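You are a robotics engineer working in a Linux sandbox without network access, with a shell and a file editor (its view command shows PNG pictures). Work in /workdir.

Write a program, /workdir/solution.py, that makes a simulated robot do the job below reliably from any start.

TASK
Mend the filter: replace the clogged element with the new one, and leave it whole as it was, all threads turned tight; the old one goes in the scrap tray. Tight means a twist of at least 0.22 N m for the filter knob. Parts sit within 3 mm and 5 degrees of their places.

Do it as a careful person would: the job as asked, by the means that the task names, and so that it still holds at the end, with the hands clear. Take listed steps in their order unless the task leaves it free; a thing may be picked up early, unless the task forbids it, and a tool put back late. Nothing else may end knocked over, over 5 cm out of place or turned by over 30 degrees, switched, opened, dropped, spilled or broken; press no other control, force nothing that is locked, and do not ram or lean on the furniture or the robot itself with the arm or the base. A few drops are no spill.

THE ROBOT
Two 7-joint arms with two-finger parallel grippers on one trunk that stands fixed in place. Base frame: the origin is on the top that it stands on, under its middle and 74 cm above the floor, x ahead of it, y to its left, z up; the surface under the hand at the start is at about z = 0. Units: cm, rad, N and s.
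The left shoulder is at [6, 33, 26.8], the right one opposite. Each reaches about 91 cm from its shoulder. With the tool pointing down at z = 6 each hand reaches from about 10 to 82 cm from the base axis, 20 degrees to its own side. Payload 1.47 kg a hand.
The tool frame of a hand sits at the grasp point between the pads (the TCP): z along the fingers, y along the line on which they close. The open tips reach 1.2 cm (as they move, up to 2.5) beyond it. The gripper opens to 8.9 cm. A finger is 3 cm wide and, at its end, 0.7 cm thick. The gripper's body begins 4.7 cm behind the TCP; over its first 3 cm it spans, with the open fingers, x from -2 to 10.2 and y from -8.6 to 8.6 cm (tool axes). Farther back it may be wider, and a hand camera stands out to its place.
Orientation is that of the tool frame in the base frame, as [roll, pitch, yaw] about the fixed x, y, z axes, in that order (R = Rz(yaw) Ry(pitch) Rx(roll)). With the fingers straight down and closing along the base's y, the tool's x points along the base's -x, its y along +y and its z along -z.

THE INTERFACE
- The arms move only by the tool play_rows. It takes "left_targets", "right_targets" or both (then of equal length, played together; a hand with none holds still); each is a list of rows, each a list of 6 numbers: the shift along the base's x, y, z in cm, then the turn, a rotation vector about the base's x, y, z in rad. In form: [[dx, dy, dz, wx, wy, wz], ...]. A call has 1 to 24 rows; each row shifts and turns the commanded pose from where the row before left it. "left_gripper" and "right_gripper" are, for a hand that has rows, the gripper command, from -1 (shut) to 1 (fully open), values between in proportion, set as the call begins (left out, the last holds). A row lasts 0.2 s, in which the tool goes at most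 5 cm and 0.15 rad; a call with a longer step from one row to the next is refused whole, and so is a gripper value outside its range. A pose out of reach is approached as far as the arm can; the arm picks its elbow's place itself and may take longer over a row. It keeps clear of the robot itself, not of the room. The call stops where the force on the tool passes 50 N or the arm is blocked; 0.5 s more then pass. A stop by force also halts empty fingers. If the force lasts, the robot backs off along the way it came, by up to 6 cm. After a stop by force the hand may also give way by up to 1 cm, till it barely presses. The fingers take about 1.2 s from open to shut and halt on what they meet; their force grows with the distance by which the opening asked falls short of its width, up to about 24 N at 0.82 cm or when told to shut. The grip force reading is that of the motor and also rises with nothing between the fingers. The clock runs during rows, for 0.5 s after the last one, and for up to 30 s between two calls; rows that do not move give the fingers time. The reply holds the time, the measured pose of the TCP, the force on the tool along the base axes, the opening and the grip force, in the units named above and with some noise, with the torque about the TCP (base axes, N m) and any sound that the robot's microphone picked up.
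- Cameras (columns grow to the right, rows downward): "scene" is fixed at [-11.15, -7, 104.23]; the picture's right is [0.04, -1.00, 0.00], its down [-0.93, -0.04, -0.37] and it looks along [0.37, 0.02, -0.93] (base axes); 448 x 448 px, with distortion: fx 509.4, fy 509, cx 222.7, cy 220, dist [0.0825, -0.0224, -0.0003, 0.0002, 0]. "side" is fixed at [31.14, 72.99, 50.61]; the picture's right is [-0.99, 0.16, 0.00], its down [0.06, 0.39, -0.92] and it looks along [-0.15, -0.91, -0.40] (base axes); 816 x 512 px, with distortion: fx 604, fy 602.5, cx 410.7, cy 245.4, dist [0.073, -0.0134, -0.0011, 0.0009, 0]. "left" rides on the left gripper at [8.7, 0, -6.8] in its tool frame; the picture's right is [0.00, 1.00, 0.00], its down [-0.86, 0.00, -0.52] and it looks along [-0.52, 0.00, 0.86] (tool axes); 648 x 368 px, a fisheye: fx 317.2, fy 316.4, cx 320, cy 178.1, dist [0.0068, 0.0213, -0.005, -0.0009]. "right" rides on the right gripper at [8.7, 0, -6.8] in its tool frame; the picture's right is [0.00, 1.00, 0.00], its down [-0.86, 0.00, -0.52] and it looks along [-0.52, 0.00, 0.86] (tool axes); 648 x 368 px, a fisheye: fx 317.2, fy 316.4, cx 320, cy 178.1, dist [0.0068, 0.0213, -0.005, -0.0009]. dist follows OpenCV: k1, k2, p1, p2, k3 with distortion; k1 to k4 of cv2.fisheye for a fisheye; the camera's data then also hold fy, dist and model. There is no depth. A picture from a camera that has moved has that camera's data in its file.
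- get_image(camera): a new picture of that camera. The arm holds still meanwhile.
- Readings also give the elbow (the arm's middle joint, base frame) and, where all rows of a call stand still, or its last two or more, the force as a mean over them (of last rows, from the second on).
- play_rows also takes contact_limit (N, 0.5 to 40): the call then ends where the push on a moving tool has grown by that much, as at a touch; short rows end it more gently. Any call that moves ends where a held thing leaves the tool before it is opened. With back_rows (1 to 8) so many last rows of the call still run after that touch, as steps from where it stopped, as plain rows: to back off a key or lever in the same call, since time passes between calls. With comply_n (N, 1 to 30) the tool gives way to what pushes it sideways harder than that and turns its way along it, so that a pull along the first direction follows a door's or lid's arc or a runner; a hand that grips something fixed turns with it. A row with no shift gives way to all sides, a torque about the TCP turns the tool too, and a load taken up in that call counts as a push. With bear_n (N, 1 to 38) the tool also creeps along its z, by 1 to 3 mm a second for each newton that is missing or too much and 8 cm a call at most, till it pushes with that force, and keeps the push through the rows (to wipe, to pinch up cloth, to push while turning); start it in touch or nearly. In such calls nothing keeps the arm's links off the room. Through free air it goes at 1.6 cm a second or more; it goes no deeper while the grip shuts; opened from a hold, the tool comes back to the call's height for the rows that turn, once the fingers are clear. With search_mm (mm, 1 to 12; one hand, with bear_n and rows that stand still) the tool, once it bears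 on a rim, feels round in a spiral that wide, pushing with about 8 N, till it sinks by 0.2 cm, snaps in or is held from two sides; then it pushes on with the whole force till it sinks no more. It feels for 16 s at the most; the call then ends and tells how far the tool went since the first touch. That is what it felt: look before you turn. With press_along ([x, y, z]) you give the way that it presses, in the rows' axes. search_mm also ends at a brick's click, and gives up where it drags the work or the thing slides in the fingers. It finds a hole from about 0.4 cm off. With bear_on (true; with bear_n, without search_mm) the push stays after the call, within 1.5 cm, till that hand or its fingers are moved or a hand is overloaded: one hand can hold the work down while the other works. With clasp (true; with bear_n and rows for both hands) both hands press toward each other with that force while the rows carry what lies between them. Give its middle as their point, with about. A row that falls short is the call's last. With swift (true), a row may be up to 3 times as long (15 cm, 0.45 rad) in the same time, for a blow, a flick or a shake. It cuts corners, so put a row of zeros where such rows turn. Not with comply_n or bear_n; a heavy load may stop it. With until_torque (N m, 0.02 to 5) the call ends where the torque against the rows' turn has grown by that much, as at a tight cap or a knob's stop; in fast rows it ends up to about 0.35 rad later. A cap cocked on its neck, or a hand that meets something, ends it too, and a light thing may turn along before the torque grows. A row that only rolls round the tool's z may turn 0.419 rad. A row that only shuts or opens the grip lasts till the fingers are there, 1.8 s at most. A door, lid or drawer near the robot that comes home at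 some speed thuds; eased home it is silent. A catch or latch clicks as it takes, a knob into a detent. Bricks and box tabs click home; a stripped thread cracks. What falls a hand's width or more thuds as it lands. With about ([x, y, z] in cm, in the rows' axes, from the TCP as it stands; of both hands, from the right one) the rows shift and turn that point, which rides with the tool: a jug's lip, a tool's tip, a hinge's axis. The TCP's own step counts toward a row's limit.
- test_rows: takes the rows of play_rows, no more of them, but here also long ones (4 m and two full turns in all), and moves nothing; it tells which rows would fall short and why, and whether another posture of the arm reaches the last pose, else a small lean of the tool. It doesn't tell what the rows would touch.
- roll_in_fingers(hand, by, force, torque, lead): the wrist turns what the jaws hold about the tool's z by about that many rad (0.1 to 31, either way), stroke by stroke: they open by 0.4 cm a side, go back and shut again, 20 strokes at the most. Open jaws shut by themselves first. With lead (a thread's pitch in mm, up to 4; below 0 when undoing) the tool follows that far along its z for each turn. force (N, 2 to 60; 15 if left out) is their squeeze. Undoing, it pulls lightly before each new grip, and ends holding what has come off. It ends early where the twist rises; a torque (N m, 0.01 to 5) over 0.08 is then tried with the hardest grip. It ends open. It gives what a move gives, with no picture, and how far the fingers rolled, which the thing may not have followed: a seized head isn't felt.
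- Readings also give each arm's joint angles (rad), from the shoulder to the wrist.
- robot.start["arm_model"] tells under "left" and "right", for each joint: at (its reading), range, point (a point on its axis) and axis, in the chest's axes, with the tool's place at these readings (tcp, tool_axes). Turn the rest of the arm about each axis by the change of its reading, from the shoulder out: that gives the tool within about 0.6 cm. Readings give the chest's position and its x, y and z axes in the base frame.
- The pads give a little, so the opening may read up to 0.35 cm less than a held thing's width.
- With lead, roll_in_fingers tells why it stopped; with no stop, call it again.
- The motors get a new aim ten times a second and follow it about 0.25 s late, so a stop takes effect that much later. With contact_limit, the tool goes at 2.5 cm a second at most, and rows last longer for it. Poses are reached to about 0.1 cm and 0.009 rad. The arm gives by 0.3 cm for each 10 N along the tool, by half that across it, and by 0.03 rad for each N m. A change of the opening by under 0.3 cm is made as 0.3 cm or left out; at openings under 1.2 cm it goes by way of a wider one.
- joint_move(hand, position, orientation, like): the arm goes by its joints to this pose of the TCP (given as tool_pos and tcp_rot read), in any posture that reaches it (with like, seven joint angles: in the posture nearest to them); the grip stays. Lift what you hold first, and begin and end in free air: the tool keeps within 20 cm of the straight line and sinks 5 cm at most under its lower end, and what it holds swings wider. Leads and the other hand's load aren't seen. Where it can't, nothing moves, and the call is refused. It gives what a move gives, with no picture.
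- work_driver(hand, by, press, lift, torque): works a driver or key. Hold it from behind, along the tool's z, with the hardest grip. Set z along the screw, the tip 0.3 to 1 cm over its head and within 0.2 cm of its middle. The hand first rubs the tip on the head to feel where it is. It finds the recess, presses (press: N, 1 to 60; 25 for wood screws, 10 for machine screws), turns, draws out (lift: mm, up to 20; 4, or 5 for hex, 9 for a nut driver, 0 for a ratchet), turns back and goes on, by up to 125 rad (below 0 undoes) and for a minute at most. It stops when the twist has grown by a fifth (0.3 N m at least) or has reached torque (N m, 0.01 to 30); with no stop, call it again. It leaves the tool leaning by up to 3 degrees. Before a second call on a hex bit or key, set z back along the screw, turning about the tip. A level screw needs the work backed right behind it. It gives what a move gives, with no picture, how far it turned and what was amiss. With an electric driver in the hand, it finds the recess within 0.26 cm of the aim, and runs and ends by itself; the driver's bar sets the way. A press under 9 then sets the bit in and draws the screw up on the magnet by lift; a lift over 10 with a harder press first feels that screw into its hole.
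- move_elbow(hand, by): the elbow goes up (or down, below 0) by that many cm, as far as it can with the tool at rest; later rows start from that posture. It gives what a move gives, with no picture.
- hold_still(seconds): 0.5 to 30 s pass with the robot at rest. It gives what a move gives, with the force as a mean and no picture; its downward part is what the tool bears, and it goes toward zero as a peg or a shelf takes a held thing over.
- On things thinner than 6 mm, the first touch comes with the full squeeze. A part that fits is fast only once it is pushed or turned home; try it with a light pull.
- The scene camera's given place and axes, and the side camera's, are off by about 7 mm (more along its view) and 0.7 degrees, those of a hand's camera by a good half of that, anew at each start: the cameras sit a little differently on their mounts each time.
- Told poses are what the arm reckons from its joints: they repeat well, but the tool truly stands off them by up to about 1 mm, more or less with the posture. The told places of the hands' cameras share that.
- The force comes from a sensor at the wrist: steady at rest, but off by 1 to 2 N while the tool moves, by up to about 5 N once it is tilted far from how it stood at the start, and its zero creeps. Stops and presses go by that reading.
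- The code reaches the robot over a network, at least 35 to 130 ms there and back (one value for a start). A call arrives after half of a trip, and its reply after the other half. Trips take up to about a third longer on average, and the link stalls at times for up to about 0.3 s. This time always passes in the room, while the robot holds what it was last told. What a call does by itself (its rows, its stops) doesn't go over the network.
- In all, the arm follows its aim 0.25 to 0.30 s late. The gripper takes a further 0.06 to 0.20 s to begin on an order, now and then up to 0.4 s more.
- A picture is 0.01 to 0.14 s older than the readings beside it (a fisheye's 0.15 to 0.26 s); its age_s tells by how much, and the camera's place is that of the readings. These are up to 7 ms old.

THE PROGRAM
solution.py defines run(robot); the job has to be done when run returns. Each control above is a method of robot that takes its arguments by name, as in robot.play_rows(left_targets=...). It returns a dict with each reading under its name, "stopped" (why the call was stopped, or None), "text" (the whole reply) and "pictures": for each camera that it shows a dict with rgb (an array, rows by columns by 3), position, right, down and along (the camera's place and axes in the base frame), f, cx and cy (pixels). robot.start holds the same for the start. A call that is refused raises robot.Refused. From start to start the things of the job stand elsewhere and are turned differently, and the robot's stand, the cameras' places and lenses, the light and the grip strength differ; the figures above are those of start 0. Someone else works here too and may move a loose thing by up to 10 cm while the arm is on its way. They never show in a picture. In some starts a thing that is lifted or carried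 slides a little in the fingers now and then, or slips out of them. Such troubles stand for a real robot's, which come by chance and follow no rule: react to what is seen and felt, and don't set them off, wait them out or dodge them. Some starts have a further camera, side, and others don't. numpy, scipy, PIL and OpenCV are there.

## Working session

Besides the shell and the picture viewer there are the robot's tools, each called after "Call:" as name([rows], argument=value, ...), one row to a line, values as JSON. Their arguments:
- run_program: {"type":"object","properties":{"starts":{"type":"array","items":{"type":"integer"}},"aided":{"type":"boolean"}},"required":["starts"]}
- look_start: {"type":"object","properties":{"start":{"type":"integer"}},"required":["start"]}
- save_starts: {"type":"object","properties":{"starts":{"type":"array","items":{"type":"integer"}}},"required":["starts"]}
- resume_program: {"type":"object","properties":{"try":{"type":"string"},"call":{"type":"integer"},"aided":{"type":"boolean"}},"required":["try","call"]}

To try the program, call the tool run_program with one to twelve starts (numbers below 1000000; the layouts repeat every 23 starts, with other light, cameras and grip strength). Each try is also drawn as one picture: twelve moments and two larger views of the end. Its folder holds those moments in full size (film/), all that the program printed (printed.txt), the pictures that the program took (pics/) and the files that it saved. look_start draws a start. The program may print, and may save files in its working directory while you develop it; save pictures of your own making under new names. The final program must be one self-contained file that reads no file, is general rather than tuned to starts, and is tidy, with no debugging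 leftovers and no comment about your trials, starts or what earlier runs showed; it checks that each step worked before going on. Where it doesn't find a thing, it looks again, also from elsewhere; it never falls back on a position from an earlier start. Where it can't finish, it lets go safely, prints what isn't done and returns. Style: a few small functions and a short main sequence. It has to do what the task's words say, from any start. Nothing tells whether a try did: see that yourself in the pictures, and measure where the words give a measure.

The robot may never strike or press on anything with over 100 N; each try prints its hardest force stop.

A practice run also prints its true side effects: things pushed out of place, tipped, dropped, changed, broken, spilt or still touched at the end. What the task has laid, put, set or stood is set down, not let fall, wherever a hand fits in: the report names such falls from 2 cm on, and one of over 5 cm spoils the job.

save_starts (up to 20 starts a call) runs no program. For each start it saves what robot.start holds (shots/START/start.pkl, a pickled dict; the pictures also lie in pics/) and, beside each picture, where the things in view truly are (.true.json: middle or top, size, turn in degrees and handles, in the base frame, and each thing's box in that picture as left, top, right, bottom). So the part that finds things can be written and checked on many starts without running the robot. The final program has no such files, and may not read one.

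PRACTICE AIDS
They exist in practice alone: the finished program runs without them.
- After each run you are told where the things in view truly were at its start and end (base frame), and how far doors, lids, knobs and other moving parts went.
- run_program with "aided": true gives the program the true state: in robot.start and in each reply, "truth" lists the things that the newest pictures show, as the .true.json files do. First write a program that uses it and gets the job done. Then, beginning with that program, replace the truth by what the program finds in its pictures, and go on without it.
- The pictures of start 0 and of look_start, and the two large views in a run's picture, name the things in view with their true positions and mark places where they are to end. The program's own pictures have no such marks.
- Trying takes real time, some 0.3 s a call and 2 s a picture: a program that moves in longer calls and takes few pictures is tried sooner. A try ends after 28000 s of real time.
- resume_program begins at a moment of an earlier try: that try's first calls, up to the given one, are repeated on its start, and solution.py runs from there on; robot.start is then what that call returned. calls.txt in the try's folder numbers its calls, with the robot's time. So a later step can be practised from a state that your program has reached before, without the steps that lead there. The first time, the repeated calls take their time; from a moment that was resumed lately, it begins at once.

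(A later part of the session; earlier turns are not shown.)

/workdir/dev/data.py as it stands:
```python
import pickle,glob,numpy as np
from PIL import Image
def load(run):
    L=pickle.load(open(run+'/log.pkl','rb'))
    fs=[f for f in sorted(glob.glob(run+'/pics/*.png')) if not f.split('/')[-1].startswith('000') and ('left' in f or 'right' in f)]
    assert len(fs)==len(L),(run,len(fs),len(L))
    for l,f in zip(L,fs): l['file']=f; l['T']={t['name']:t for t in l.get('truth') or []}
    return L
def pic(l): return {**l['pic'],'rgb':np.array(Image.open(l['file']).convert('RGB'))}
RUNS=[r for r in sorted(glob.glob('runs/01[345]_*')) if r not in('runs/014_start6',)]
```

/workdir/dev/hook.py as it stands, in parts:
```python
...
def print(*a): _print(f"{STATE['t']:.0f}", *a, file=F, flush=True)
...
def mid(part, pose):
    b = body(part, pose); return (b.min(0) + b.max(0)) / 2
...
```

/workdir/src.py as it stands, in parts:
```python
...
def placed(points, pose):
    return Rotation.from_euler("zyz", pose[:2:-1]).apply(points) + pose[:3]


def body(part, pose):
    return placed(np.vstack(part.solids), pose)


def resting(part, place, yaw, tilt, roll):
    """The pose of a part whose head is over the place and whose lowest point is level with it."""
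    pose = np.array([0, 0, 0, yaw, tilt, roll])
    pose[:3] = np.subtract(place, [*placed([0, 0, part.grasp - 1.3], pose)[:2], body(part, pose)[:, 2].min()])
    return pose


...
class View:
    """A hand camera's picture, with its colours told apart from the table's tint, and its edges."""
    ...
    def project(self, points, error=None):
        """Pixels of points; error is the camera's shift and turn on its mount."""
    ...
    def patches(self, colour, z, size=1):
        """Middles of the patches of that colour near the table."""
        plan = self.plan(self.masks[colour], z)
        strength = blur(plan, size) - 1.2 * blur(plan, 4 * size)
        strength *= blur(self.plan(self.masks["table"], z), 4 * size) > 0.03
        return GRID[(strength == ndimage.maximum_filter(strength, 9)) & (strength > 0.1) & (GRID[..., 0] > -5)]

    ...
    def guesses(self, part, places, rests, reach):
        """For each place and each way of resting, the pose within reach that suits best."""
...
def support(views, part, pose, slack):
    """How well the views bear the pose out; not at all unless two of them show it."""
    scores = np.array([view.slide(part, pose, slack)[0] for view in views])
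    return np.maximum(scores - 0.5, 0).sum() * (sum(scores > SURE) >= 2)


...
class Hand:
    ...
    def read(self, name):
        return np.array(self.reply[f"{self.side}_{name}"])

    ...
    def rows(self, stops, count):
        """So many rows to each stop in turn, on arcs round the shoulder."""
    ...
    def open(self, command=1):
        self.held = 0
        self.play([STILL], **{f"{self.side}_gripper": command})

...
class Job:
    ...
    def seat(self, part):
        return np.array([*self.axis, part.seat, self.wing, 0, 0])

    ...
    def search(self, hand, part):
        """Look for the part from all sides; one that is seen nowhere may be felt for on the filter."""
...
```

```bash
cd /workdir && cat > dev/drops.py <<'E'
import sys,re,glob,numpy as np
short=dict([('it is no longer where it was','C'),('something is in the way','W'),('the fingers missed it','M'),('it is out of reach','R'),('it slipped out of the fingers','S'),('it does not sit','sit'),('it does not go over the rod','rod')])
for r in sorted(glob.glob('runs/%s_*'%sys.argv[1])):
    T=open(r+'/log.txt').read().split('\n'); 
    ax=[l for l in T if 'calibrate knob' in l]
    if not ax: print(r,'no filter'); continue
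    ax=np.array(eval(re.search(r'truth (\[.*?\])',ax[0])[1]))[:2]; out=[]; cur=None; last=None
    for l in T:
        m=re.search(r'search (.*?) \[(.*?)\] mid \[(.*?)\] (?:truth (\[.*?\]) yaw \S+ tilt (\d+))?',l)
        if 'DROP' in l or ('slipped' in l):
            cur=[l.split()[0],l.split()[2][:5]]; out.append(cur); last=None
        elif cur is None: continue
        elif m and m[4]:
            c=np.array(eval(m[4])); mid=np.array(m[3].split(),float); p=np.array(m[2].split(),float)
            key=(tuple(np.round(c)),m[5])
            if key!=last: cur.append(f"({c[0]-ax[0]:.0f},{c[1]-ax[1]:.0f},{c[2]:.1f})t{m[5]}"); last=key
            d=np.linalg.norm(mid[:2]-c[:2]); cur.append('far' if d>3 else f"{np.degrees(p[4]):.0f}"+("'" if p[5] else ''))
        elif m: cur.append('unseen')
        elif ' The ' in l and 'purpose' not in l: k=l.split(': ',1)[1].rstrip('.'); cur.append(short.get(k,k[:40]))
        elif ' take ' in l: cur.append('OK' if 'True' in l else 'turn')
        elif 'LOST' in l: cur.append('LOST'); cur=None
        elif 'BROUGHT' in l: cur=None
    print(r[5:],ax,[l for l in T if 'Stopped' in l or 'CRASH' in l])
    for o in out:
        if len(o)==5 and o[-1]=='OK' and len(sys.argv)>2: continue
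        print('  ',' '.join(o))
E
python dev/drops.py 021; grep -h "feel" runs/021_*/log.txt | awk '{printf "%s:%s ", $3,$5}'
```

```text
021_start13 [22.3  5. ] []
   205 knob (10,2,0.9)t102 102 W 102 W 102 W LOST
   374 hood (0,0,8.6)t3 0 OK
   421 hood (18,50,4.2)t90 far M 90 W 90 W LOST
   564 plate (0,0,9.7)t0 0 M 0 M 0 OK
   695 plate (8,12,0.8)t0 0 OK
   804 old (-25,-22,2.8)t90 90 W 90 the arm fell short 90 turn (-5,-59,3.5)t162 0 OK
   988 old (-3,-59,2.8)t180 0 OK
   1129 new (8,35,2.8)t0 0 OK
   1172 new (19,37,2.8)t90 90 C 90 C 90 C LOST
   1272 plate (10,17,0.8)t0 0 OK
   1322 plate (8,11,0.8)t0 0 OK sit M (0,0,5.0)t0 0 M 141 C LOST
021_start14 [27.3  5. ] []
   202 knob (11,-13,0.9)t102 102 turn C (6,23,0.9)t102 102 turn C (4,23,0.9)t102 102 turn (3,18,0.9)t102 102 turn (6,19,0.9)t102 102 turn (15,22,1.5)t0 0 OK
   656 knob (12,19,0.9)t102 102 turn LOST
   728 hood (15,3,4.1)t90 90 turn (12,21,4.5)t0 0 OK
   858 plate (13,9,0.8)t0 0 OK
   893 plate (15,24,1.2)t155 180 C far M far M LOST
   1009 old (6,-14,2.8)t0 0 OK
   1049 old (6,-14,2.8)t0 0 OK
   1094 old (5,-13,2.8)t0 0 OK
   1193 new (-4,17,2.8)t180 0 OK
   1223 new (-4,19,2.8)t180 0 OK
   1402 hood (10,20,4.5)t0 far C far M far M LOST
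021_start15 [27.3  5. ] []
   216 knob (-4,36,0.9)t102 102 turn (3,38,1.5)t0 0 OK
   340 knob (3,38,1.5)t0 0 OK
   433 hood (10,15,4.2)t90 far C far M far C LOST
   637 old (4,-11,2.8)t0 0 OK
   680 old (5,-12,2.8)t0 0 OK
   816 new (16,20,2.8)t0 0 OK
   858 new (11,6,2.8)t180 0 OK
   965 plate (3,23,0.8)t0 0 OK
   1014 plate (3,23,0.8)t0 far OK
   1238 knob (-4,31,0.9)t102 102 turn C (4,31,0.9)t102 102 turn C (2,31,0.9)t102 102 turn C (4,25,0.9)t102 102 turn C (2,25,0.9)t102 102 turn LOST
021_start16 [27.3  0. ] []
   228 hood (21,20,4.5)t0 0 OK
   270 hood (-10,23,4.2)t90 90 turn (17,18,4.5)t0 0 OK
   413 plate (9,18,0.8)t0 0 OK
   462 plate (-6,46,0.8)t180 180 C 180 C 180 C the arm fell short LOST
   625 old (0,0,6.2)t0 0 W 0 W 0 OK
   738 old (0,0,6.2)t0 0 W 0 OK
   886 new (6,8,3.4)t17 0 C 0 C 0 C LOST
   1123 hood (16,23,4.5)t0 0 OK
   1170 hood (29,22,4.5)t180 far M far M far M LOST
021_start17 [32.3 10. ] []
   188 knob (12,17,1.5)t0 0 OK
   240 knob (30,19,0.9)t102 far C 102 W 102 W LOST
   420 hood (2,14,4.4)t87 far M far C far M LOST
   557 plate (14,13,0.8)t0 far M 0 OK
   636 plate (14,13,0.8)t0 0 OK
   740 old (5,-15,2.8)t90 90 W 90 W 90 W LOST
   930 new (5,29,2.8)t0 0 OK
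   966 new (3,29,2.8)t0 0 OK
   1058 plate (8,8,0.8)t180 180 W 180 W 180 W LOST
021_start18 [27.3 10. ] []
   184 knob (2,14,0.9)t102 102 turn C (2,22,0.9)t102 102 turn (4,19,0.9)t102 102 turn (5,20,1.5)t0 0 OK
   464 knob (6,20,1.5)t0 0 OK
   555 hood (11,35,4.5)t180 180 turn the arm fell short (17,36,4.2)t90 far M far M far C LOST
   733 plate (6,10,1.2)t9 0 OK
   773 plate (7,14,0.8)t0 0 OK
   864 old (0,0,6.2)t0 0 OK
   898 old (0,-0,6.2)t0 0 OK
   995 new (-6,14,2.8)t0 0 turn OK
   1067 new (8,24,2.8)t0 0 OK
   1143 plate (7,34,0.8)t0 0 C (5,41,0.8)t0 0 OK
   1209 plate (8,30,0.8)t180 180 C far OK
021_start19 [32.3 -5. ] ['998 Stopped: the arm fell short. Not done: open filter, scrap old element, fit new element, close filter.']
   208 knob (0,0,14.6)t0 0 M 0 M far C LOST
   420 hood: (0,0,7.9)t0 0 OK stopped in row 1 (left hand): the force  0 OK stopped in row 3 (left hand): the force  0 OK stopped in row 3 (left hand): the force  180 C 0 M 0 OK
   720 plate (0,0,9.7)t0 0 OK
   764 plate (-10,32,0.8)t180 180 C 180 C 180 turn the arm fell short (2,38,0.8)t180 180 turn the arm fell short the arm fell short the arm fell short LOST
021_start2 [22.3 -5. ] []
   202 knob (-20,24,0.9)t102 102 turn
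   256 knob: (-22,26,1.5)t180 180 the arm fell short 180 the arm fell short 180 the arm fell short LOST
   400 hood (-17,26,4.2)t90 far M (-17,26,4.1)t90 far M far M LOST
   550 plate (4,18,0.8)t0 0 OK
   595 plate (4,18,0.8)t0 0 OK
   695 old (13,-2,2.7)t90 far M 90 W 90 W LOST
   862 new (10,4,2.8)t0 0 OK
   906 new (11,3,2.8)t90 90 W 90 W 90 W LOST
   1052 plate (-2,38,0.8)t180 180 C 180 C 180 C LOST
021_start20 [27.3  0. ] []
   203 knob (19,30,1.5)t180 180 W 180 turn (18,31,0.9)t102 102 W 102 W 102 W LOST
   480 hood (-0,0,8.7)t6 0 OK
   523 hood (0,0,10.5)t11 0 M (0,-0,8.6)t4 0 M the arm fell short 0 OK
   696 plate (7,10,0.8)t180 180 C 180 turn
   785 plate (7,10,0.8)t180 180 turn
   836 plate (7,10,0.8)t180 180 turn (20,33,0.9)t175 180 W 180 W 180 W LOST
   1047 old (8,-20,2.8)t90 90 W 90 W 90 turn (22,-35,2.8)t0 0 OK
   1228 old (10,-21,2.8)t90 90 turn (22,-35,2.8)t0 0 OK
   1400 new (-0,25,2.8)t0 0 turn OK
   1480 new (8,15,2.8)t90 90 turn (11,36,2.8)t0 0 OK
   1726 hood (14,26,4.5)t180 180 turn the arm fell short the arm fell short (15,21,4.1)t90 far C 90 turn (6,21,4.5)t0 0 OK
   1991 hood (3,37,4.2)t90 far C 90 turn (3,31,4.5)t0 0 OK
   2141 hood: LOST
021_start21 [27.3  5. ] ['678 Stopped: the old element is not clearly seen. Not done: scrap old element, fit new element, close filter.']
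   200 knob (16,9,0.9)t102 102 turn (18,22,0.9)t102 102 W 102 W 102 W LOST
   429 hood (1,1,9.4)t30 0 W 0 M 0 M the arm fell short LOST
021_start22 [32.3 -5. ] []
   204 knob (-8,4,1.5)t0 0 M 0 M 0 M LOST
   482 old (4,-17,2.8)t0 0 OK
   523 old (2,-17,2.8)t0 0 OK
   626 new (8,15,2.8)t0 0 OK
   717 plate (-2,23,0.8)t0 0 OK
   762 plate (9,13,0.8)t180 180 C 180 C 180 turn (18,18,0.8)t180 180 C (24,20,1.1)t163 180 W far M LOST
021_start8 [22.3  0. ] []
   239 hood (13,11,4.2)t90 90 C far M far M LOST
   391 plate (7,-1,2.6)t62 far M far C far M LOST
   553 old (10,-12,2.8)t0 0 OK
   594 old (7,-12,2.8)t0 0 OK
   700 new (0,0,6.2)t0 0 W 0 OK
9.2:-1.11 8.9:0.03 8.9:0.10 9.2:0.08 8.9:0.05 8.9:0.08 9.2:-0.20 8.9:0.05 8.9:0.06 10.4:0.56 10.4:0.57 10.4:0.54 10.4:0.55 10.4:0.56 10.4:0.54 10.4:0.55 10.4:0.56 10.4:0.55 10.4:0.55 8.9:0.06 
```

```bash
cd /workdir && grep -h -A3 -E "take (knob|plate|hood|new element|old element) \(False" runs/021_*/log.txt | grep -E "take|touch|The " | sed 's/np.float64//; s/  */ /g; s/cpu.*//' | sed -E 's/([0-9]\.[0-9]{2})[0-9]+/\1/g' | awk '/take/{printf "\n%s",$0; next}{printf " | %s",$0}' | cut -c1-170 | sort -k3,3 -s; grep -l "feel 10.4" runs/021_*/log.txt
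```

```text
777 take hood (False, (-1.25)) held 3.47 at [36.8 7.44 5.48 -3.05 -0. ]  | 799 touch True z 11.26 to 1.50 
316 take hood (False, (-1.12)) held 3.51 at [21.68 18.76 5.58 -0.74 0.45] 
595 take hood (False, (-1.25)) held 8.28 at [38.13 44.69 9.34 0.79 0.45]  | 626 touch True z 4.11 to 1.50 
1769 take hood (False, (-1.25)) held 8.24 at [41.82 25.62 9.35 -0.39 0.45] 
1926 take hood (False, (-1.25)) held 3.52 at [42.11 15.35 5.54 -1.56 0. ] 
2081 take hood (False, (-1.12)) held 3.6 at [30.58 31.22 5.51 -1.46 0.45] 
256 take knob (False, (0.45)) held 4.44 at [40.3 -7.6 3.01 -3.14 0. ]  | 281 touch True z 3.75 to 1.50 
338 take knob (False, (0.45)) held 4.39 at [31.97 28.18 2.89 -0.07 -0. ]  | 360 touch True z 3.67 to 1.50 
417 take knob (False, (-1.25)) held 4.39 at [31.33 26.37 2.91 -1.97 0. ]  | 439 touch True z 3.65 to 1.50 
497 take knob (False, (-1.25)) held 4.39 at [29.89 22.38 2.9 -2.27 0. ]  | 520 touch True z 3.67 to 1.50 
579 take knob (False, (-1.25)) held 4.39 at [33.97 22.5 2.9 -1.34 0.46]  | 606 touch True z 2.85 to 1.50 
710 take knob (False, (-1.25)) held 4.44 at [40.05 23.28 2.87 -0.8 0. ]  | 711 touch True z 2.87 to 2.00 
269 take knob (False, (-1.25)) held 4.4 at [24.38 39.96 2.84 -0.38 0.45]  | 294 touch True z 2.81 to 1.50 
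1296 take knob (False, (0.45)) held 4.45 at [21.71 37.03 2.88 -0.62 0.45]  | 1318 touch True z 2.89 to 1.50 
1379 take knob (False, (0.45)) held 4.4 at [29.81 35.98 2.93 0.05 -0. ]  | 1400 touch True z 3.84 to 1.50 
1458 take knob (False, (0.45)) held 4.4 at [29.19 34.17 2.93 1.18 0.45]  | 1480 touch True z 2.93 to 1.50 
1540 take knob (False, (0.45)) held 4.4 at [30. 29.93 2.96 -0.01 -0. ]  | 1562 touch True z 3.94 to 1.50 
1623 take knob (False, (-1.25)) held 4.4 at [29.25 28.47 2.91 -1.99 -0.01]  | 1624 touch True z 2.91 to 2.00 
232 take knob (False, (0.45)) held 4.43 at [29.14 22.15 2.88 1.61 -0. ]  | 254 touch True z 3.69 to 1.50 
313 take knob (False, (-1.25)) held 4.4 at [28.53 31.26 2.92 -2.68 0. ]  | 336 touch True z 3.72 to 1.50 
389 take knob (False, (-1.25)) held 4.4 at [32.33 27.49 2.92 -1.17 0.45]  | 413 touch True z 2.77 to 1.50 
1410 take knob (False, (0.45)) held 4.4 at [25.78 26.16 2.83 -0.12 -0.01]  | 1431 touch True z 3.64 to 1.50 
1473 take knob (False, (-1.25)) held 4.4 at [28.35 31. 2.94 -2.63 -0. ]  | 1497 touch True z 4.81 to 1.50 
1535 take knob (False, (-1.25)) held 4.4 at [33.69 35.48 3.06 -0.68 0. ] 
1596 take knob (False, (-1.25)) held 4.4 at [40.17 32.01 2.91 -0.74 0. ] 
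254 take knob (False, (0.45)) held 4.4 at [ 1.45 20.17 2.9 -1.04 0.45]  | 256 The knob: it slipped out of the fingers.
312 take knob (False, (-1.25)) held 1.96 at [46.51 30.07 3.35 -2.48 0.45]  | 336 touch True z 4.47 to 1.50 
249 take knob (False, (-1.25)) held 4.39 at [44.59 15.67 2.86 1.04 0. ]  | 272 touch True z 3.82 to 1.50 
1091 take new element (False, (0.45)) held 5.56 at [15.44 18.43 5.49 -0. 0.45] 
1028 take new element (False, (0.45)) held 5.39 at [20.66 24.33 5.36 -0.4 0.45]  | 1048 touch True z 5.40 to 1.50 
1440 take new element (False, (0.45)) held 5.43 at [27.1 25.18 5.36 -1.18 0.45] 
1518 take new element (False, (-1.25)) held 5.53 at [34.66 13.54 4.14 -2.05 0. ] 
920 take old element (False, (-1.25)) held 5.4 at [ -3.31 -15.93 4.14 1.83 0. ] 
1160 take old element (False, (-1.12)) held 5.4 at [ 34.85 -18.7 4.12 2.28 0.45] 
1272 take old element (False, (-1.12)) held 5.56 at [ 37.34 -20.06 4.14 1.72 0.45] 
894 take plate (False, (-1.25)) held 5.24 at [22.23 26.71 2.93 -0.4 0.45] 
965 take plate (False, (-1.25)) held 4.97 at [33.93 33.2 2.91 -0. 0.45] 
782 take plate (False, (-1.25)) held 5.16 at [34.25 10.29 2.9 -1.18 0.45]  | 785 The plate: it slipped out of the fingers.
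834 take plate (False, (-1.25)) held 4.97 at [34.46 9.8 2.89 -2.75 0. ]  | 836 The plate: it slipped out of the fingers.
882 take plate (False, (-1.25)) held 5.36 at [34.18 9.52 2.9 0.79 0.45] 
890 take plate (False, (-1.25)) held 4.99 at [41.38 7.87 2.93 0.39 -0. ]  | 914 touch True z 3.48 to 1.50 
runs/021_start22/log.txt
```

```bash
cd /workdir && cat > dev/cases.py <<'E'
# distinct search cases (first survey for each resting pose) from logged runs
import sys; sys.path[:0]=['.','dev']
from data import *
import itertools
NAMES={'knob':'filter knob','hood':'filter hood','plate':'hold-down plate','new element':'new element','old element':'clogged element'}
def cases(runs,first=True):
    out=[]
    for run in runs:
        L=load(run); cal={l['side']:l['cal'] for l in L if 'cal' in l}; seen=set()
        groups=[]
        for l in L:
            if groups and groups[-1][-1]['tag']==l['tag'] and l['t']-groups[-1][-1]['t']<9 and len(groups[-1])<6: groups[-1].append(l)
            else: groups.append([l])
        for g in groups:
            if not g[0]['tag'].startswith('search '): continue
            part=g[0]['tag'][7:]; T={k:t for l in g for k,t in l['T'].items()}; t=T.get(NAMES[part])
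            if not t: continue
            key=(part,tuple(np.round(t['centre'])),t['tilt'])
            if key in seen and first: continue
            seen.add(key); out.append(dict(run=run,part=part,truth=t,T=T,views=g,cal=cal[g[0]['side']],ref=L[:6],axis=L[0]['T']['filter knob']['centre'][:2]))
    return out
if __name__=='__main__':
    from src import View
    C=[c for c in cases(sorted(glob.glob('runs/02[01]_*'))) if c['part']==sys.argv[1] and c['truth']['tilt']>2]; rows=[]
    for c in C:
        row=[]; print(c['run'],c['truth']['centre'],c['truth']['tilt'])
        for l in c['views']:
            v=View.__new__(View); v.picture=pic(l); v.error=c['cal'][0]
            u,w=v.project(np.array(c['truth']['centre'])).astype(int); R=55
            row.append(np.array(Image.fromarray(v.picture['rgb']).crop((u-R,w-R,u+R,w+R))))
        rows.append(np.hstack((row+[row[0]*0]*6)[:6]))
    if len(rows)%2: rows.append(rows[0]*0)
    Image.fromarray(np.vstack([np.hstack(rows[i:i+2]) for i in range(0,len(rows),2)])).save('v/m.png')
E
python dev/cases.py hood | tr '\n' ';'
```

```text
runs/020_start4 [21.1, 53.6, 4.2] 90;runs/020_start6 [31.5, 40.3, 4.2] 90;runs/020_start6 [45.7, 24.4, 4.7] 148;runs/021_start13 [22.4, 5.1, 8.6] 3;runs/021_start13 [40.7, 55.0, 4.2] 90;runs/021_start14 [42.3, 7.9, 4.1] 90;runs/021_start15 [37.6, 19.7, 4.2] 90;runs/021_start15 [37.9, 19.3, 4.1] 90;runs/021_start16 [17.6, 22.7, 4.2] 90;runs/021_start16 [56.2, 21.8, 4.5] 180;runs/021_start17 [34.4, 23.6, 4.4] 87;runs/021_start17 [34.6, 24.1, 4.1] 90;runs/021_start18 [38.1, 44.7, 4.5] 180;runs/021_start18 [44.5, 45.6, 4.2] 90;runs/021_start18 [44.6, 45.7, 4.1] 90;runs/021_start2 [5.6, 20.7, 4.2] 90;runs/021_start2 [5.4, 20.6, 4.1] 90;runs/021_start20 [27.0, 0.0, 8.7] 6;runs/021_start20 [27.5, 0.0,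 10.5] 11;runs/021_start20 [27.5, -0.1, 8.6] 4;runs/021_start20 [41.6, 25.7, 4.5] 180;runs/021_start20 [42.1, 21.1, 4.1] 90;runs/021_start20 [29.9, 36.9, 4.2] 90;runs/021_start21 [28.0, 6.4, 9.4] 30;runs/021_start8 [35.1, 11.2, 4.2] 90;
```

View /workdir/v/m.png

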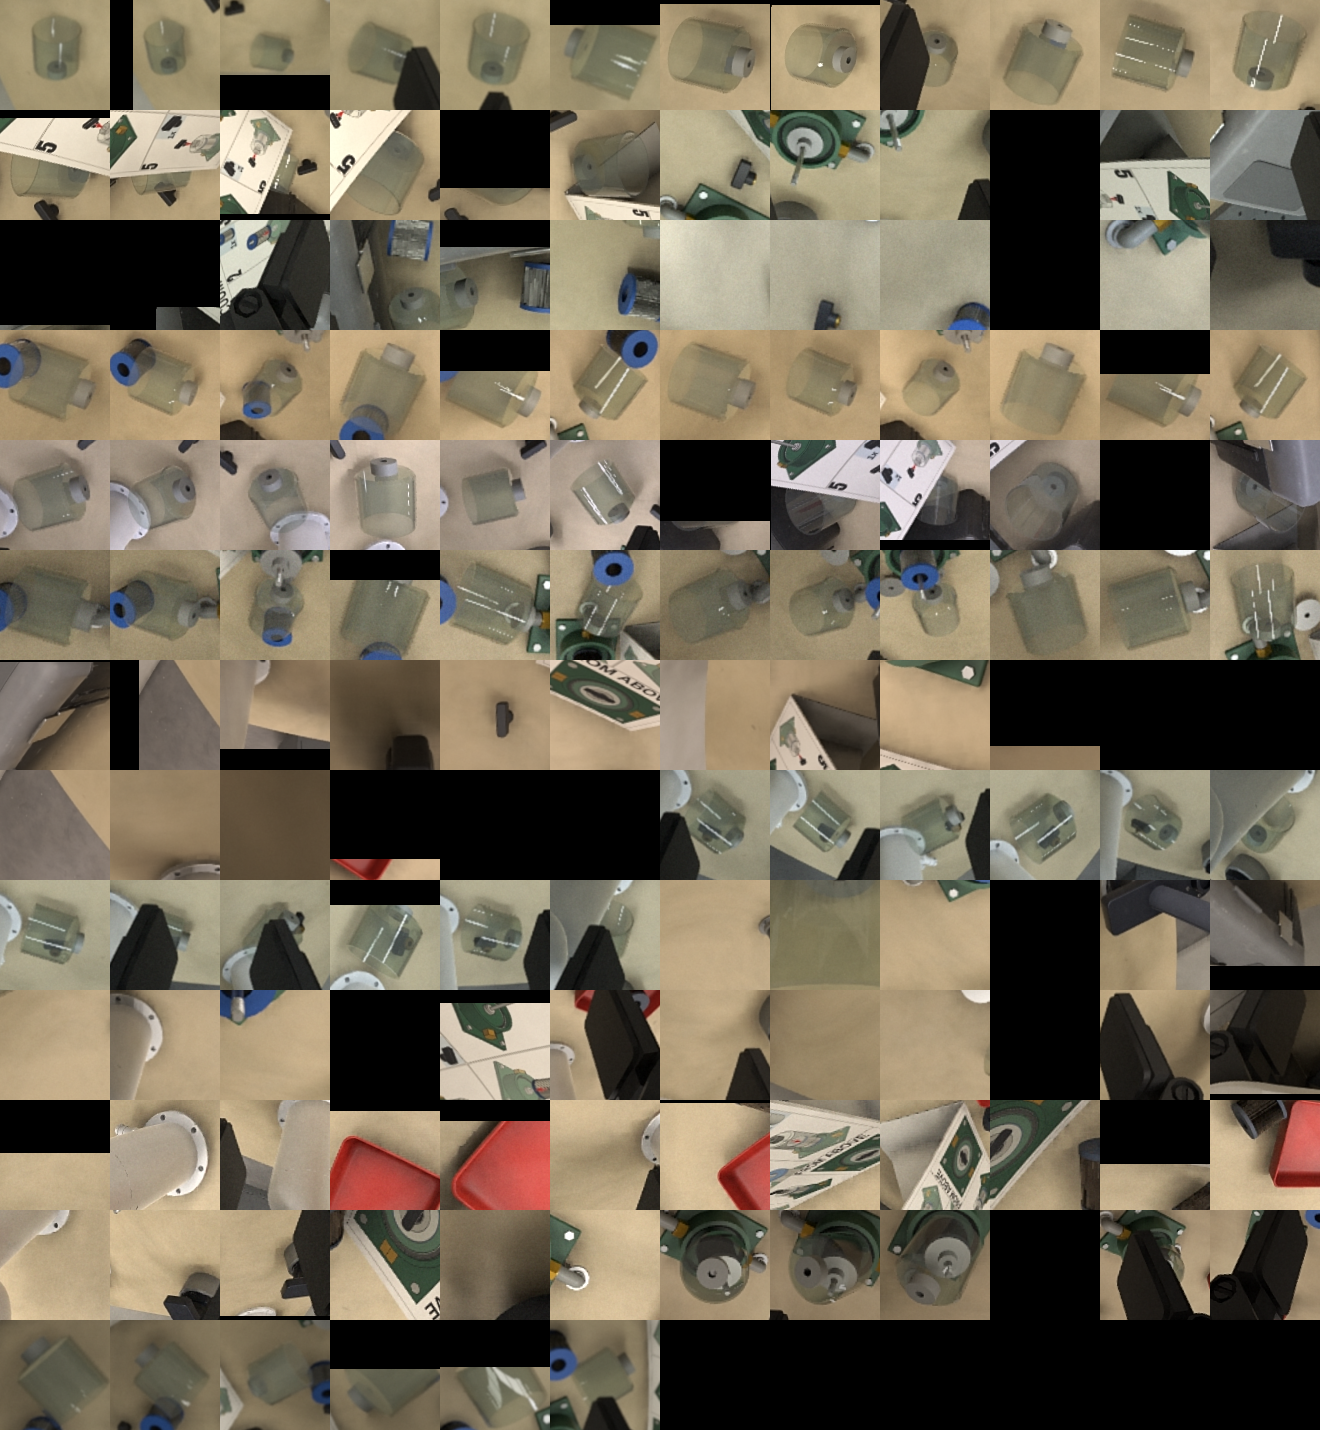

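```bash
cd /workdir && python - <<'E'
s=open('dev/data.py').read()
s=s.replace("sorted(glob.glob(run+'/pics/*.png'))","sorted(glob.glob(run+'/pics/*.png'),key=lambda f:int(f.split('/')[-1].split('_')[0]))")
open('dev/data.py','w').write(s)
E
python dev/cases.py plate | tr '\n' ';'; cp v/m.png v/m1.png; python - <<'E'
import sys; sys.path[:0]=['.','dev']
from cases import *
C=cases(sorted(glob.glob('runs/019_*')+glob.glob('runs/02[01]_*'))); print(len(C)); pickle.dump(C,open('dev/cases.pkl','wb'))
import collections; print(collections.Counter((c['part'],c['truth']['tilt']>2) for c in C))
E
awk '$1>=200 && $1<=330' runs/021_start22/log.txt | cut -c1-170; grep -B8 -m1 "feel 10.4" runs/021_start22/log.txt | cut -c1-170
```

```text
runs/021_start14 [42.2, 29.3, 1.2] 155;runs/021_start16 [20.8, 46.4, 0.8] 180;runs/021_start17 [40.7, 17.6, 0.8] 180;runs/021_start18 [33.1, 19.5, 1.2] 9;runs/021_start18 [35.8, 40.3, 0.8] 180;runs/021_start19 [22.1, 26.7, 0.8] 180;runs/021_start19 [33.9, 33.2, 0.8] 180;runs/021_start2 [20.3, 33.5, 0.8] 180;runs/021_start20 [34.3, 9.7, 0.8] 180;runs/021_start20 [47.2, 32.7, 0.9] 175;runs/021_start22 [41.6, 8.0, 0.8] 180;runs/021_start22 [50.7, 13.4, 0.8] 180;runs/021_start8 [29.1, -1.1, 2.6] 62;174
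Counter({('new element', False): 35, ('knob', True): 27, ('hood', True): 25, ('plate', False): 23, ('old element', False): 15, ('hood', False): 14, ('plate', True): 13, ('knob', False): 8, ('new element', True): 8, ('old element', True): 6})
201 take knob (True, np.float64(0.0)) held 1.27 at [32.3  -4.94 17.08  0.6  -0.  ] 
201 choose [16.    6.    3.8   5.11  0.  ] twist 0.04 of 3696 tests 1 
204 DROP knob at [25.68 -1.78 21.04 -0.03  0.  ]
205    >> ['heard: thud']
205 The knob: dropped on purpose.
224 search knob [23.92 -0.85  0.    4.5   0.    0.  ] mid [23.92 -0.85  1.5 ] truth [24.0, -0.7, 1.5] yaw 168.0 tilt 0 cpu 12.4
224 choose [23.92 -0.85  3.8   2.93  0.45] twist -2.27 of 4 tests 7 
245 confirm knob [23.74 -0.8   0.    4.5   0.    0.  ] shift [-0.19  0.06  0.  ] truth [24.0, -0.7, 1.5] yaw 168.0 tilt 0 
254 confirm knob [23.95 -0.58  0.    4.49  0.    0.  ] shift [ 0.21  0.21 -0.01] truth [24.0, -0.7, 1.5] yaw 168.0 tilt 0 
257 The knob: the fingers missed it.
283 search knob [24.11 -0.42  0.    1.36  0.    0.  ] mid [24.11 -0.42  1.5 ] truth [24.0, -0.6, 1.5] yaw 168.0 tilt 0 cpu 16.6
283 choose [24.11 -0.42  3.8   2.93  0.45] twist -2.28 of 4 tests 7 
310 confirm knob [23.49 -0.67  0.    1.36  0.    0.  ] shift [-0.62 -0.25 -0.  ] truth [24.0, -0.6, 1.5] yaw 168.0 tilt 0 
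318 confirm knob [23.94 -0.55  0.    1.35  0.    0.  ] shift [ 0.45  0.12 -0.01] truth [24.0, -0.6, 1.5] yaw 168.0 tilt 0 
322 The knob: the fingers missed it.
1073    >> ['hardest press of base, trunk or arm so far: 59 N', 'stops so far: 1']
1074    >> ['hardest press of base, trunk or arm so far: 59 N', 'stops so far: 1']
1075    >> ['hardest press of base, trunk or arm so far: 59 N', 'stops so far: 1']
1077    >> ['hardest press of base, trunk or arm so far: 59 N', 'stops so far: 1']
1077 touch True z 13.31 to 11.75 
1078    >> ['hardest press of base, trunk or arm so far: 59 N', 'stops so far: 1']
1081    >> ['hardest press of base, trunk or arm so far: 59 N', 'stops so far: 1']
1082    >> ['hardest press of base, trunk or arm so far: 59 N', 'stops so far: 1']
1082 feel 10.4 excess 0.56 
```

View /workdir/v/m1.png

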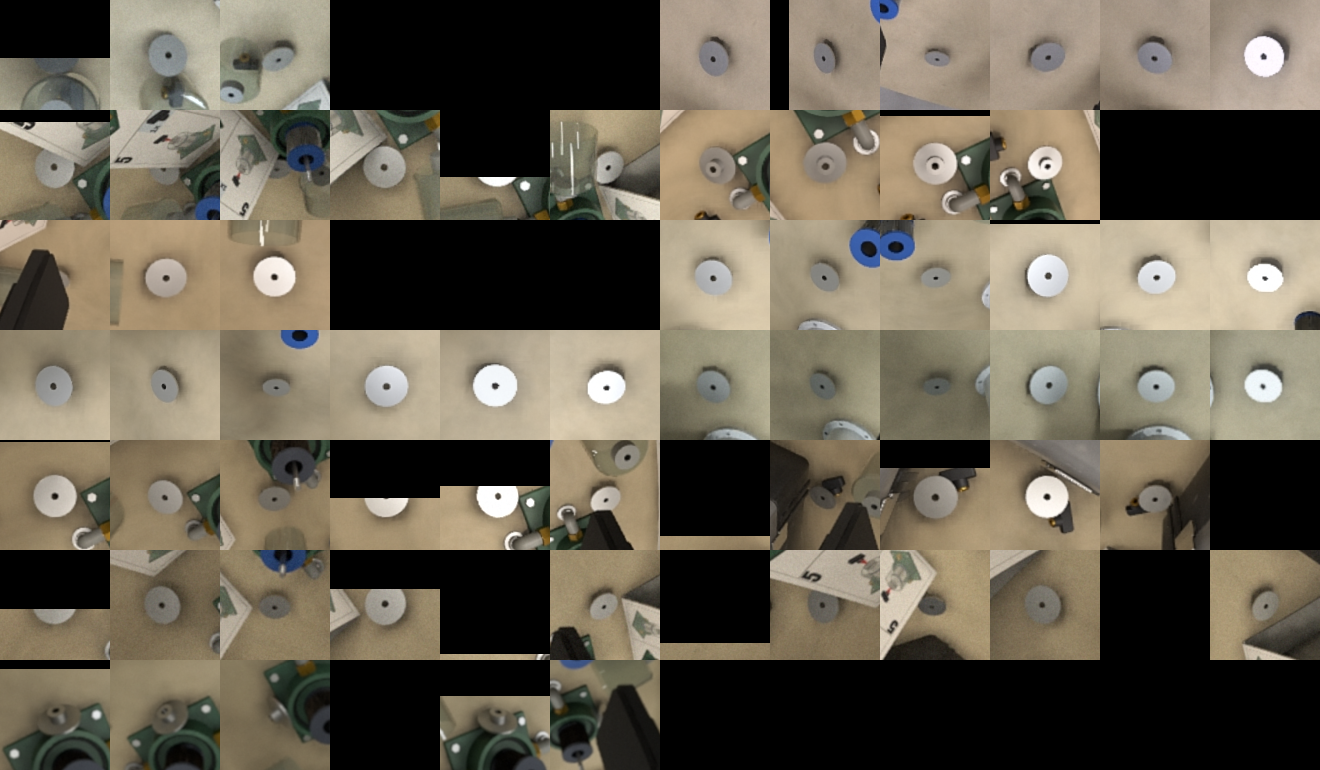

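```bash
cd /workdir && for r in runs/020_* runs/021_*; do if grep -q "hardest press" $r/log.txt; then echo "== $r $(grep -o 'so far: [0-9]* N' $r/log.txt | uniq | tr '\n' ' ')"; grep -v heard $r/log.txt | grep -B3 -A1 -m1 "hardest press" | sed 's/np.float64//; s/  */ /g' | cut -c1-190; fi; done; echo; grep -h -B2 "fell short" runs/021_*/log.txt | grep -v "hardest press" | grep -E "choose|>>" | sed 's/  */ /g' | cut -c1-200 | head -40
```

```text
== runs/021_start13 so far: 49 N 
825 search old element [ -3.27 -14.07 2.8 4.97 1.57 0. ] mid [ -2.58 -16.73 2.8 ] truth [-3.0, -17.2, 2.8] yaw -166.0 tilt 90 cpu 2.5
825 choose [ -2.27 -17.94 4.1 8.11 0. ] twist -0.25 of 4 tests 8 
832 confirm old element [ -3.87 -14.55 2.8 4.97 1.57 0. ] shift [-0.6 -0.48 0.01] truth [-3.0, -17.2, 2.8] yaw -166.0 tilt 90 
843 >> ['the right forearm leant on something, up to 50 N', 'hardest press of base, trunk or arm so far: 49 N', 'stops so far: 1', 'stopped in row 6 (right hand): the arm was blocked (forear
843 The old element: something is in the way.
== runs/021_start18 so far: 57 N so far: 58 N 
1470 confirm knob [30.8 32.3 1.25 3.65 1.78 0. ] shift [0.06 0.08 0.01] truth [29.6, 31.7, 0.9] yaw 118.0 tilt 102 
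1473 take knob (False, (-1.25)) held 4.4 at [28.35 31. 2.94 -2.63 -0. ] cpu 7.2
1481 choose [30. 38. 3.8 5.5 -1.25] twist -0.99 of 2992 tests 7 
1497 >> ['the left forearm leant on something, up to 57 N', 'hardest press of base, trunk or arm so far: 57 N', 'stops so far: 1', 'stopped in row 21 (left hand): the arm was blocked (forear
1497 touch True z 4.81 to 1.50 
== runs/021_start20 so far: 58 N 
309 confirm knob [46.53 30.11 3. 5.38 3.14 0. ] shift [-0.02 -0.02 -0.01] truth [46.7, 30.2, 1.5] yaw 40.0 tilt 180 
312 take knob (False, (-1.25)) held 1.96 at [46.51 30.07 3.35 -2.48 0.45] cpu 16.7
320 choose [42. 30. 3.8 5.5 -1.25] twist -0.70 of 3744 tests 2 
336 >> ['the left forearm leant on something, up to 58 N', 'hardest press of base, trunk or arm so far: 58 N', 'stops so far: 1', 'stopped in row 19 (left hand): the arm was blocked (forearm
336 touch True z 4.47 to 1.50 
== runs/021_start22 so far: 59 N 
887 confirm plate [41.43 7.89 1.6 0. 3.14 0. ] shift [-0.23 -0.21 0. ] truth [41.6, 8.0, 0.8] yaw -137.0 tilt 180 
890 take plate (False, (-1.25)) held 4.99 at [41.38 7.87 2.93 0.39 -0. ] cpu 4.1
898 choose [46. 16. 2.9 5.5 -1.25] twist -0.38 of 4976 tests 5 
914 >> ['the left forearm leant on something, up to 59 N', 'hardest press of base, trunk or arm so far: 59 N', 'stops so far: 1', 'stopped in row 18 (left hand): the arm was blocked (forearm
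914 touch True z 3.48 to 1.50 

1493 choose [37.17 23.45 2.9 5.29 0.45] twist -0.69 of 4 tests 7 
1504 >> ['left hand out of reach, approached as far as the arm can: row 19 (row 19: joint 1, 6, 7 at its end (1 is at th']
1514 choose [37.69 23.25 2.9 5.31 0.45] twist -0.67 of 4 tests 7 
1525 >> ['left hand out of reach, approached as far as the arm can: row 16 (row 16: joint 1, 6, 7 at its end (1 is at th']
1536 choose [37.26 23.35 2.9 5.29 0.45] twist -0.69 of 4 tests 7 
1550 >> ['left hand out of reach, approached as far as the arm can: row 22 (row 22: joint 1, 6, 7 at its end (1 is at th']
587 >> ["left hand out of reach, approached as far as the arm can: row 7 (row 7: the arm would meet the robot's body; s"]
629 >> ['left hand out of reach, approached as far as the arm can: row 2 (row 2: joint 7 at its end (1 is at the should']
921 >> ['stops so far: 4, the hardest at 55 N']
923 >> ["left hand out of reach, approached as far as the arm can: row 3 (row 3: the arm would meet the robot's body; s", 'stops so far: 4, the hardest at 55 N']
992 >> ['stops so far: 4, the hardest at 55 N']
993 >> ["left hand out of reach, approached as far as the arm can: row 2 (row 2: the arm would meet the robot's body; s", 'stops so far: 4, the hardest at 55 N']
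994 >> ['stops so far: 4, the hardest at 55 N']
995 >> ["left hand out of reach, approached as far as the arm can: row 1 (row 1: the arm would meet the robot's body; s", 'stops so far: 4, the hardest at 55 N']
996 >> ['stops so far: 4, the hardest at 55 N']
996 >> ["left hand out of reach, approached as far as the arm can: row 1 (row 1: the arm would meet the robot's body; s", 'stops so far: 4, the hardest at 55 N']
997 >> ['stops so far: 4, the hardest at 55 N']
998 >> ["left hand out of reach, approached as far as the arm can: row 1 (row 1: the arm would meet the robot's body; s", 'stops so far: 4, the hardest at 55 N']
280 choose [ 0.45 21.22 3.3 -1.7 0.45] twist 0.31 of 4 tests 7 
305 >> ["left hand out of reach, approached as far as the arm can: row 6 (row 6: the arm would meet the robot's body; s"]
326 choose [-0.42 20.82 3.3 -1.74 0.45] twist 0.32 of 4 tests 7 
345 >> ["left hand out of reach, approached as far as the arm can: row 2 (row 2: the arm would meet the robot's body; s"]
366 choose [ 0.33 20.77 3.3 -1.72 0.45] twist 0.28 of 4 tests 7 
383 >> ["left hand out of reach, approached as far as the arm can: row 22 (row 22: the arm would meet the robot's body;"]
531 choose [27.28 4.96 13.65 0.39 0. ] twist 1.31 of 32 tests 7 
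```

```bash
cd /workdir && cp src.py dev/src_v2.py && grep -E "search hood|feel 10.4" runs/021_start22/log.txt | tail -3 | cut -c1-170; cat > dev/ev7.py <<'E'
# usage: ev7.py module [part]   module has find(views, part, seat) -> (pose, info)
import sys,importlib,time; sys.path[:0]=['.','dev']
from data import *
from multiprocessing import Pool
M=importlib.import_module(sys.argv[1]); np.set_printoptions(suppress=True,precision=1,linewidth=200)
C=pickle.load(open('dev/cases.pkl','rb')); P={p.name:p for p in (M.KNOB,M.HOOD,M.PLATE,M.NEW,M.OLD)}
sel=sys.argv[2] if len(sys.argv)>2 else ''
idx=[int(i) for i in sel.split(',')] if sel[:1].isdigit() else [i for i,c in enumerate(C) if sel in c['part'] and len(c['views'])>=5]
def f(i):
    c=C[i]; part=P[c['part']]; t=time.process_time(); views=[M.View(pic(l),*c['cal']) for l in c['views']]
    pose,info=M.find(views,part,np.array([*c['axis'],part.seat,0,0,0.]))
    b=M.body(part,pose); mid=(b.min(0)+b.max(0))/2; T=c['truth']; d=np.linalg.norm(mid[:2]-T['centre'][:2]); tilt=np.degrees(pose[4]); tt=T['tilt']
    if 'element' in part.name: tilt,tt=min(tilt,180-tilt),min(tt,180-tt)
    ok=d<1.3 and abs(tilt-tt)<21
    return ok,part.name,tt>2,f"{i} {c['run'][5:]} {part.name} {np.array(T['centre'])-[*c['axis'],0]} t{T['tilt']} -> d {d:.1f} t{tilt:.0f} {info}",time.process_time()-t,d
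with Pool(2) as p: R=p.map(f,idx,1)
for r in R:
    if not r[0] or sel[:1].isdigit(): print(r[3])
import collections; S=collections.defaultdict(list)
for r in R: S[r[1],r[2]].append(r)
print('; '.join(f"{k[0]}{' odd' if k[1] else ''} {sum(r[0] for r in v)}/{len(v)}" for k,v in sorted(S.items())), f"| cpu {np.mean([r[4] for r in R]):.1f} max {max(r[4] for r in R):.0f} err {np.mean([r[5] for r in R if r[0]]):.2f}")
E
cat > dev/f0.py <<'E'
from src_v2 import *
def find(views, part, seat):
    poses=[seat]
    for view in views:
        for rest in [(0,0),*part.rests]:
            z=placed([0,0,part.grasp-1.3],resting(part,[0,0,0],0,*rest))[2]
            poses+=view.guesses(part,[(*p,0) for p in view.patches(part.colour,z)],[rest],2.5)
        poses+=view.guesses(part,[seat[:3]],[(0,0)],1)
    s=[support(views,part,p,0.7) for p in poses]
    return poses[np.argmax(s)],f"sup {max(s):.2f} n {len(poses)}"
E
time python dev/ev7.py f0
```

```text
1255 feel 10.4 excess 0.56 
1281 feel 10.4 excess 0.55 
1310 feel 10.4 excess 0.55 
Still running in the background as job /tmp/bash_jobs.1000/108f6251fe96 (pid 5042).
```

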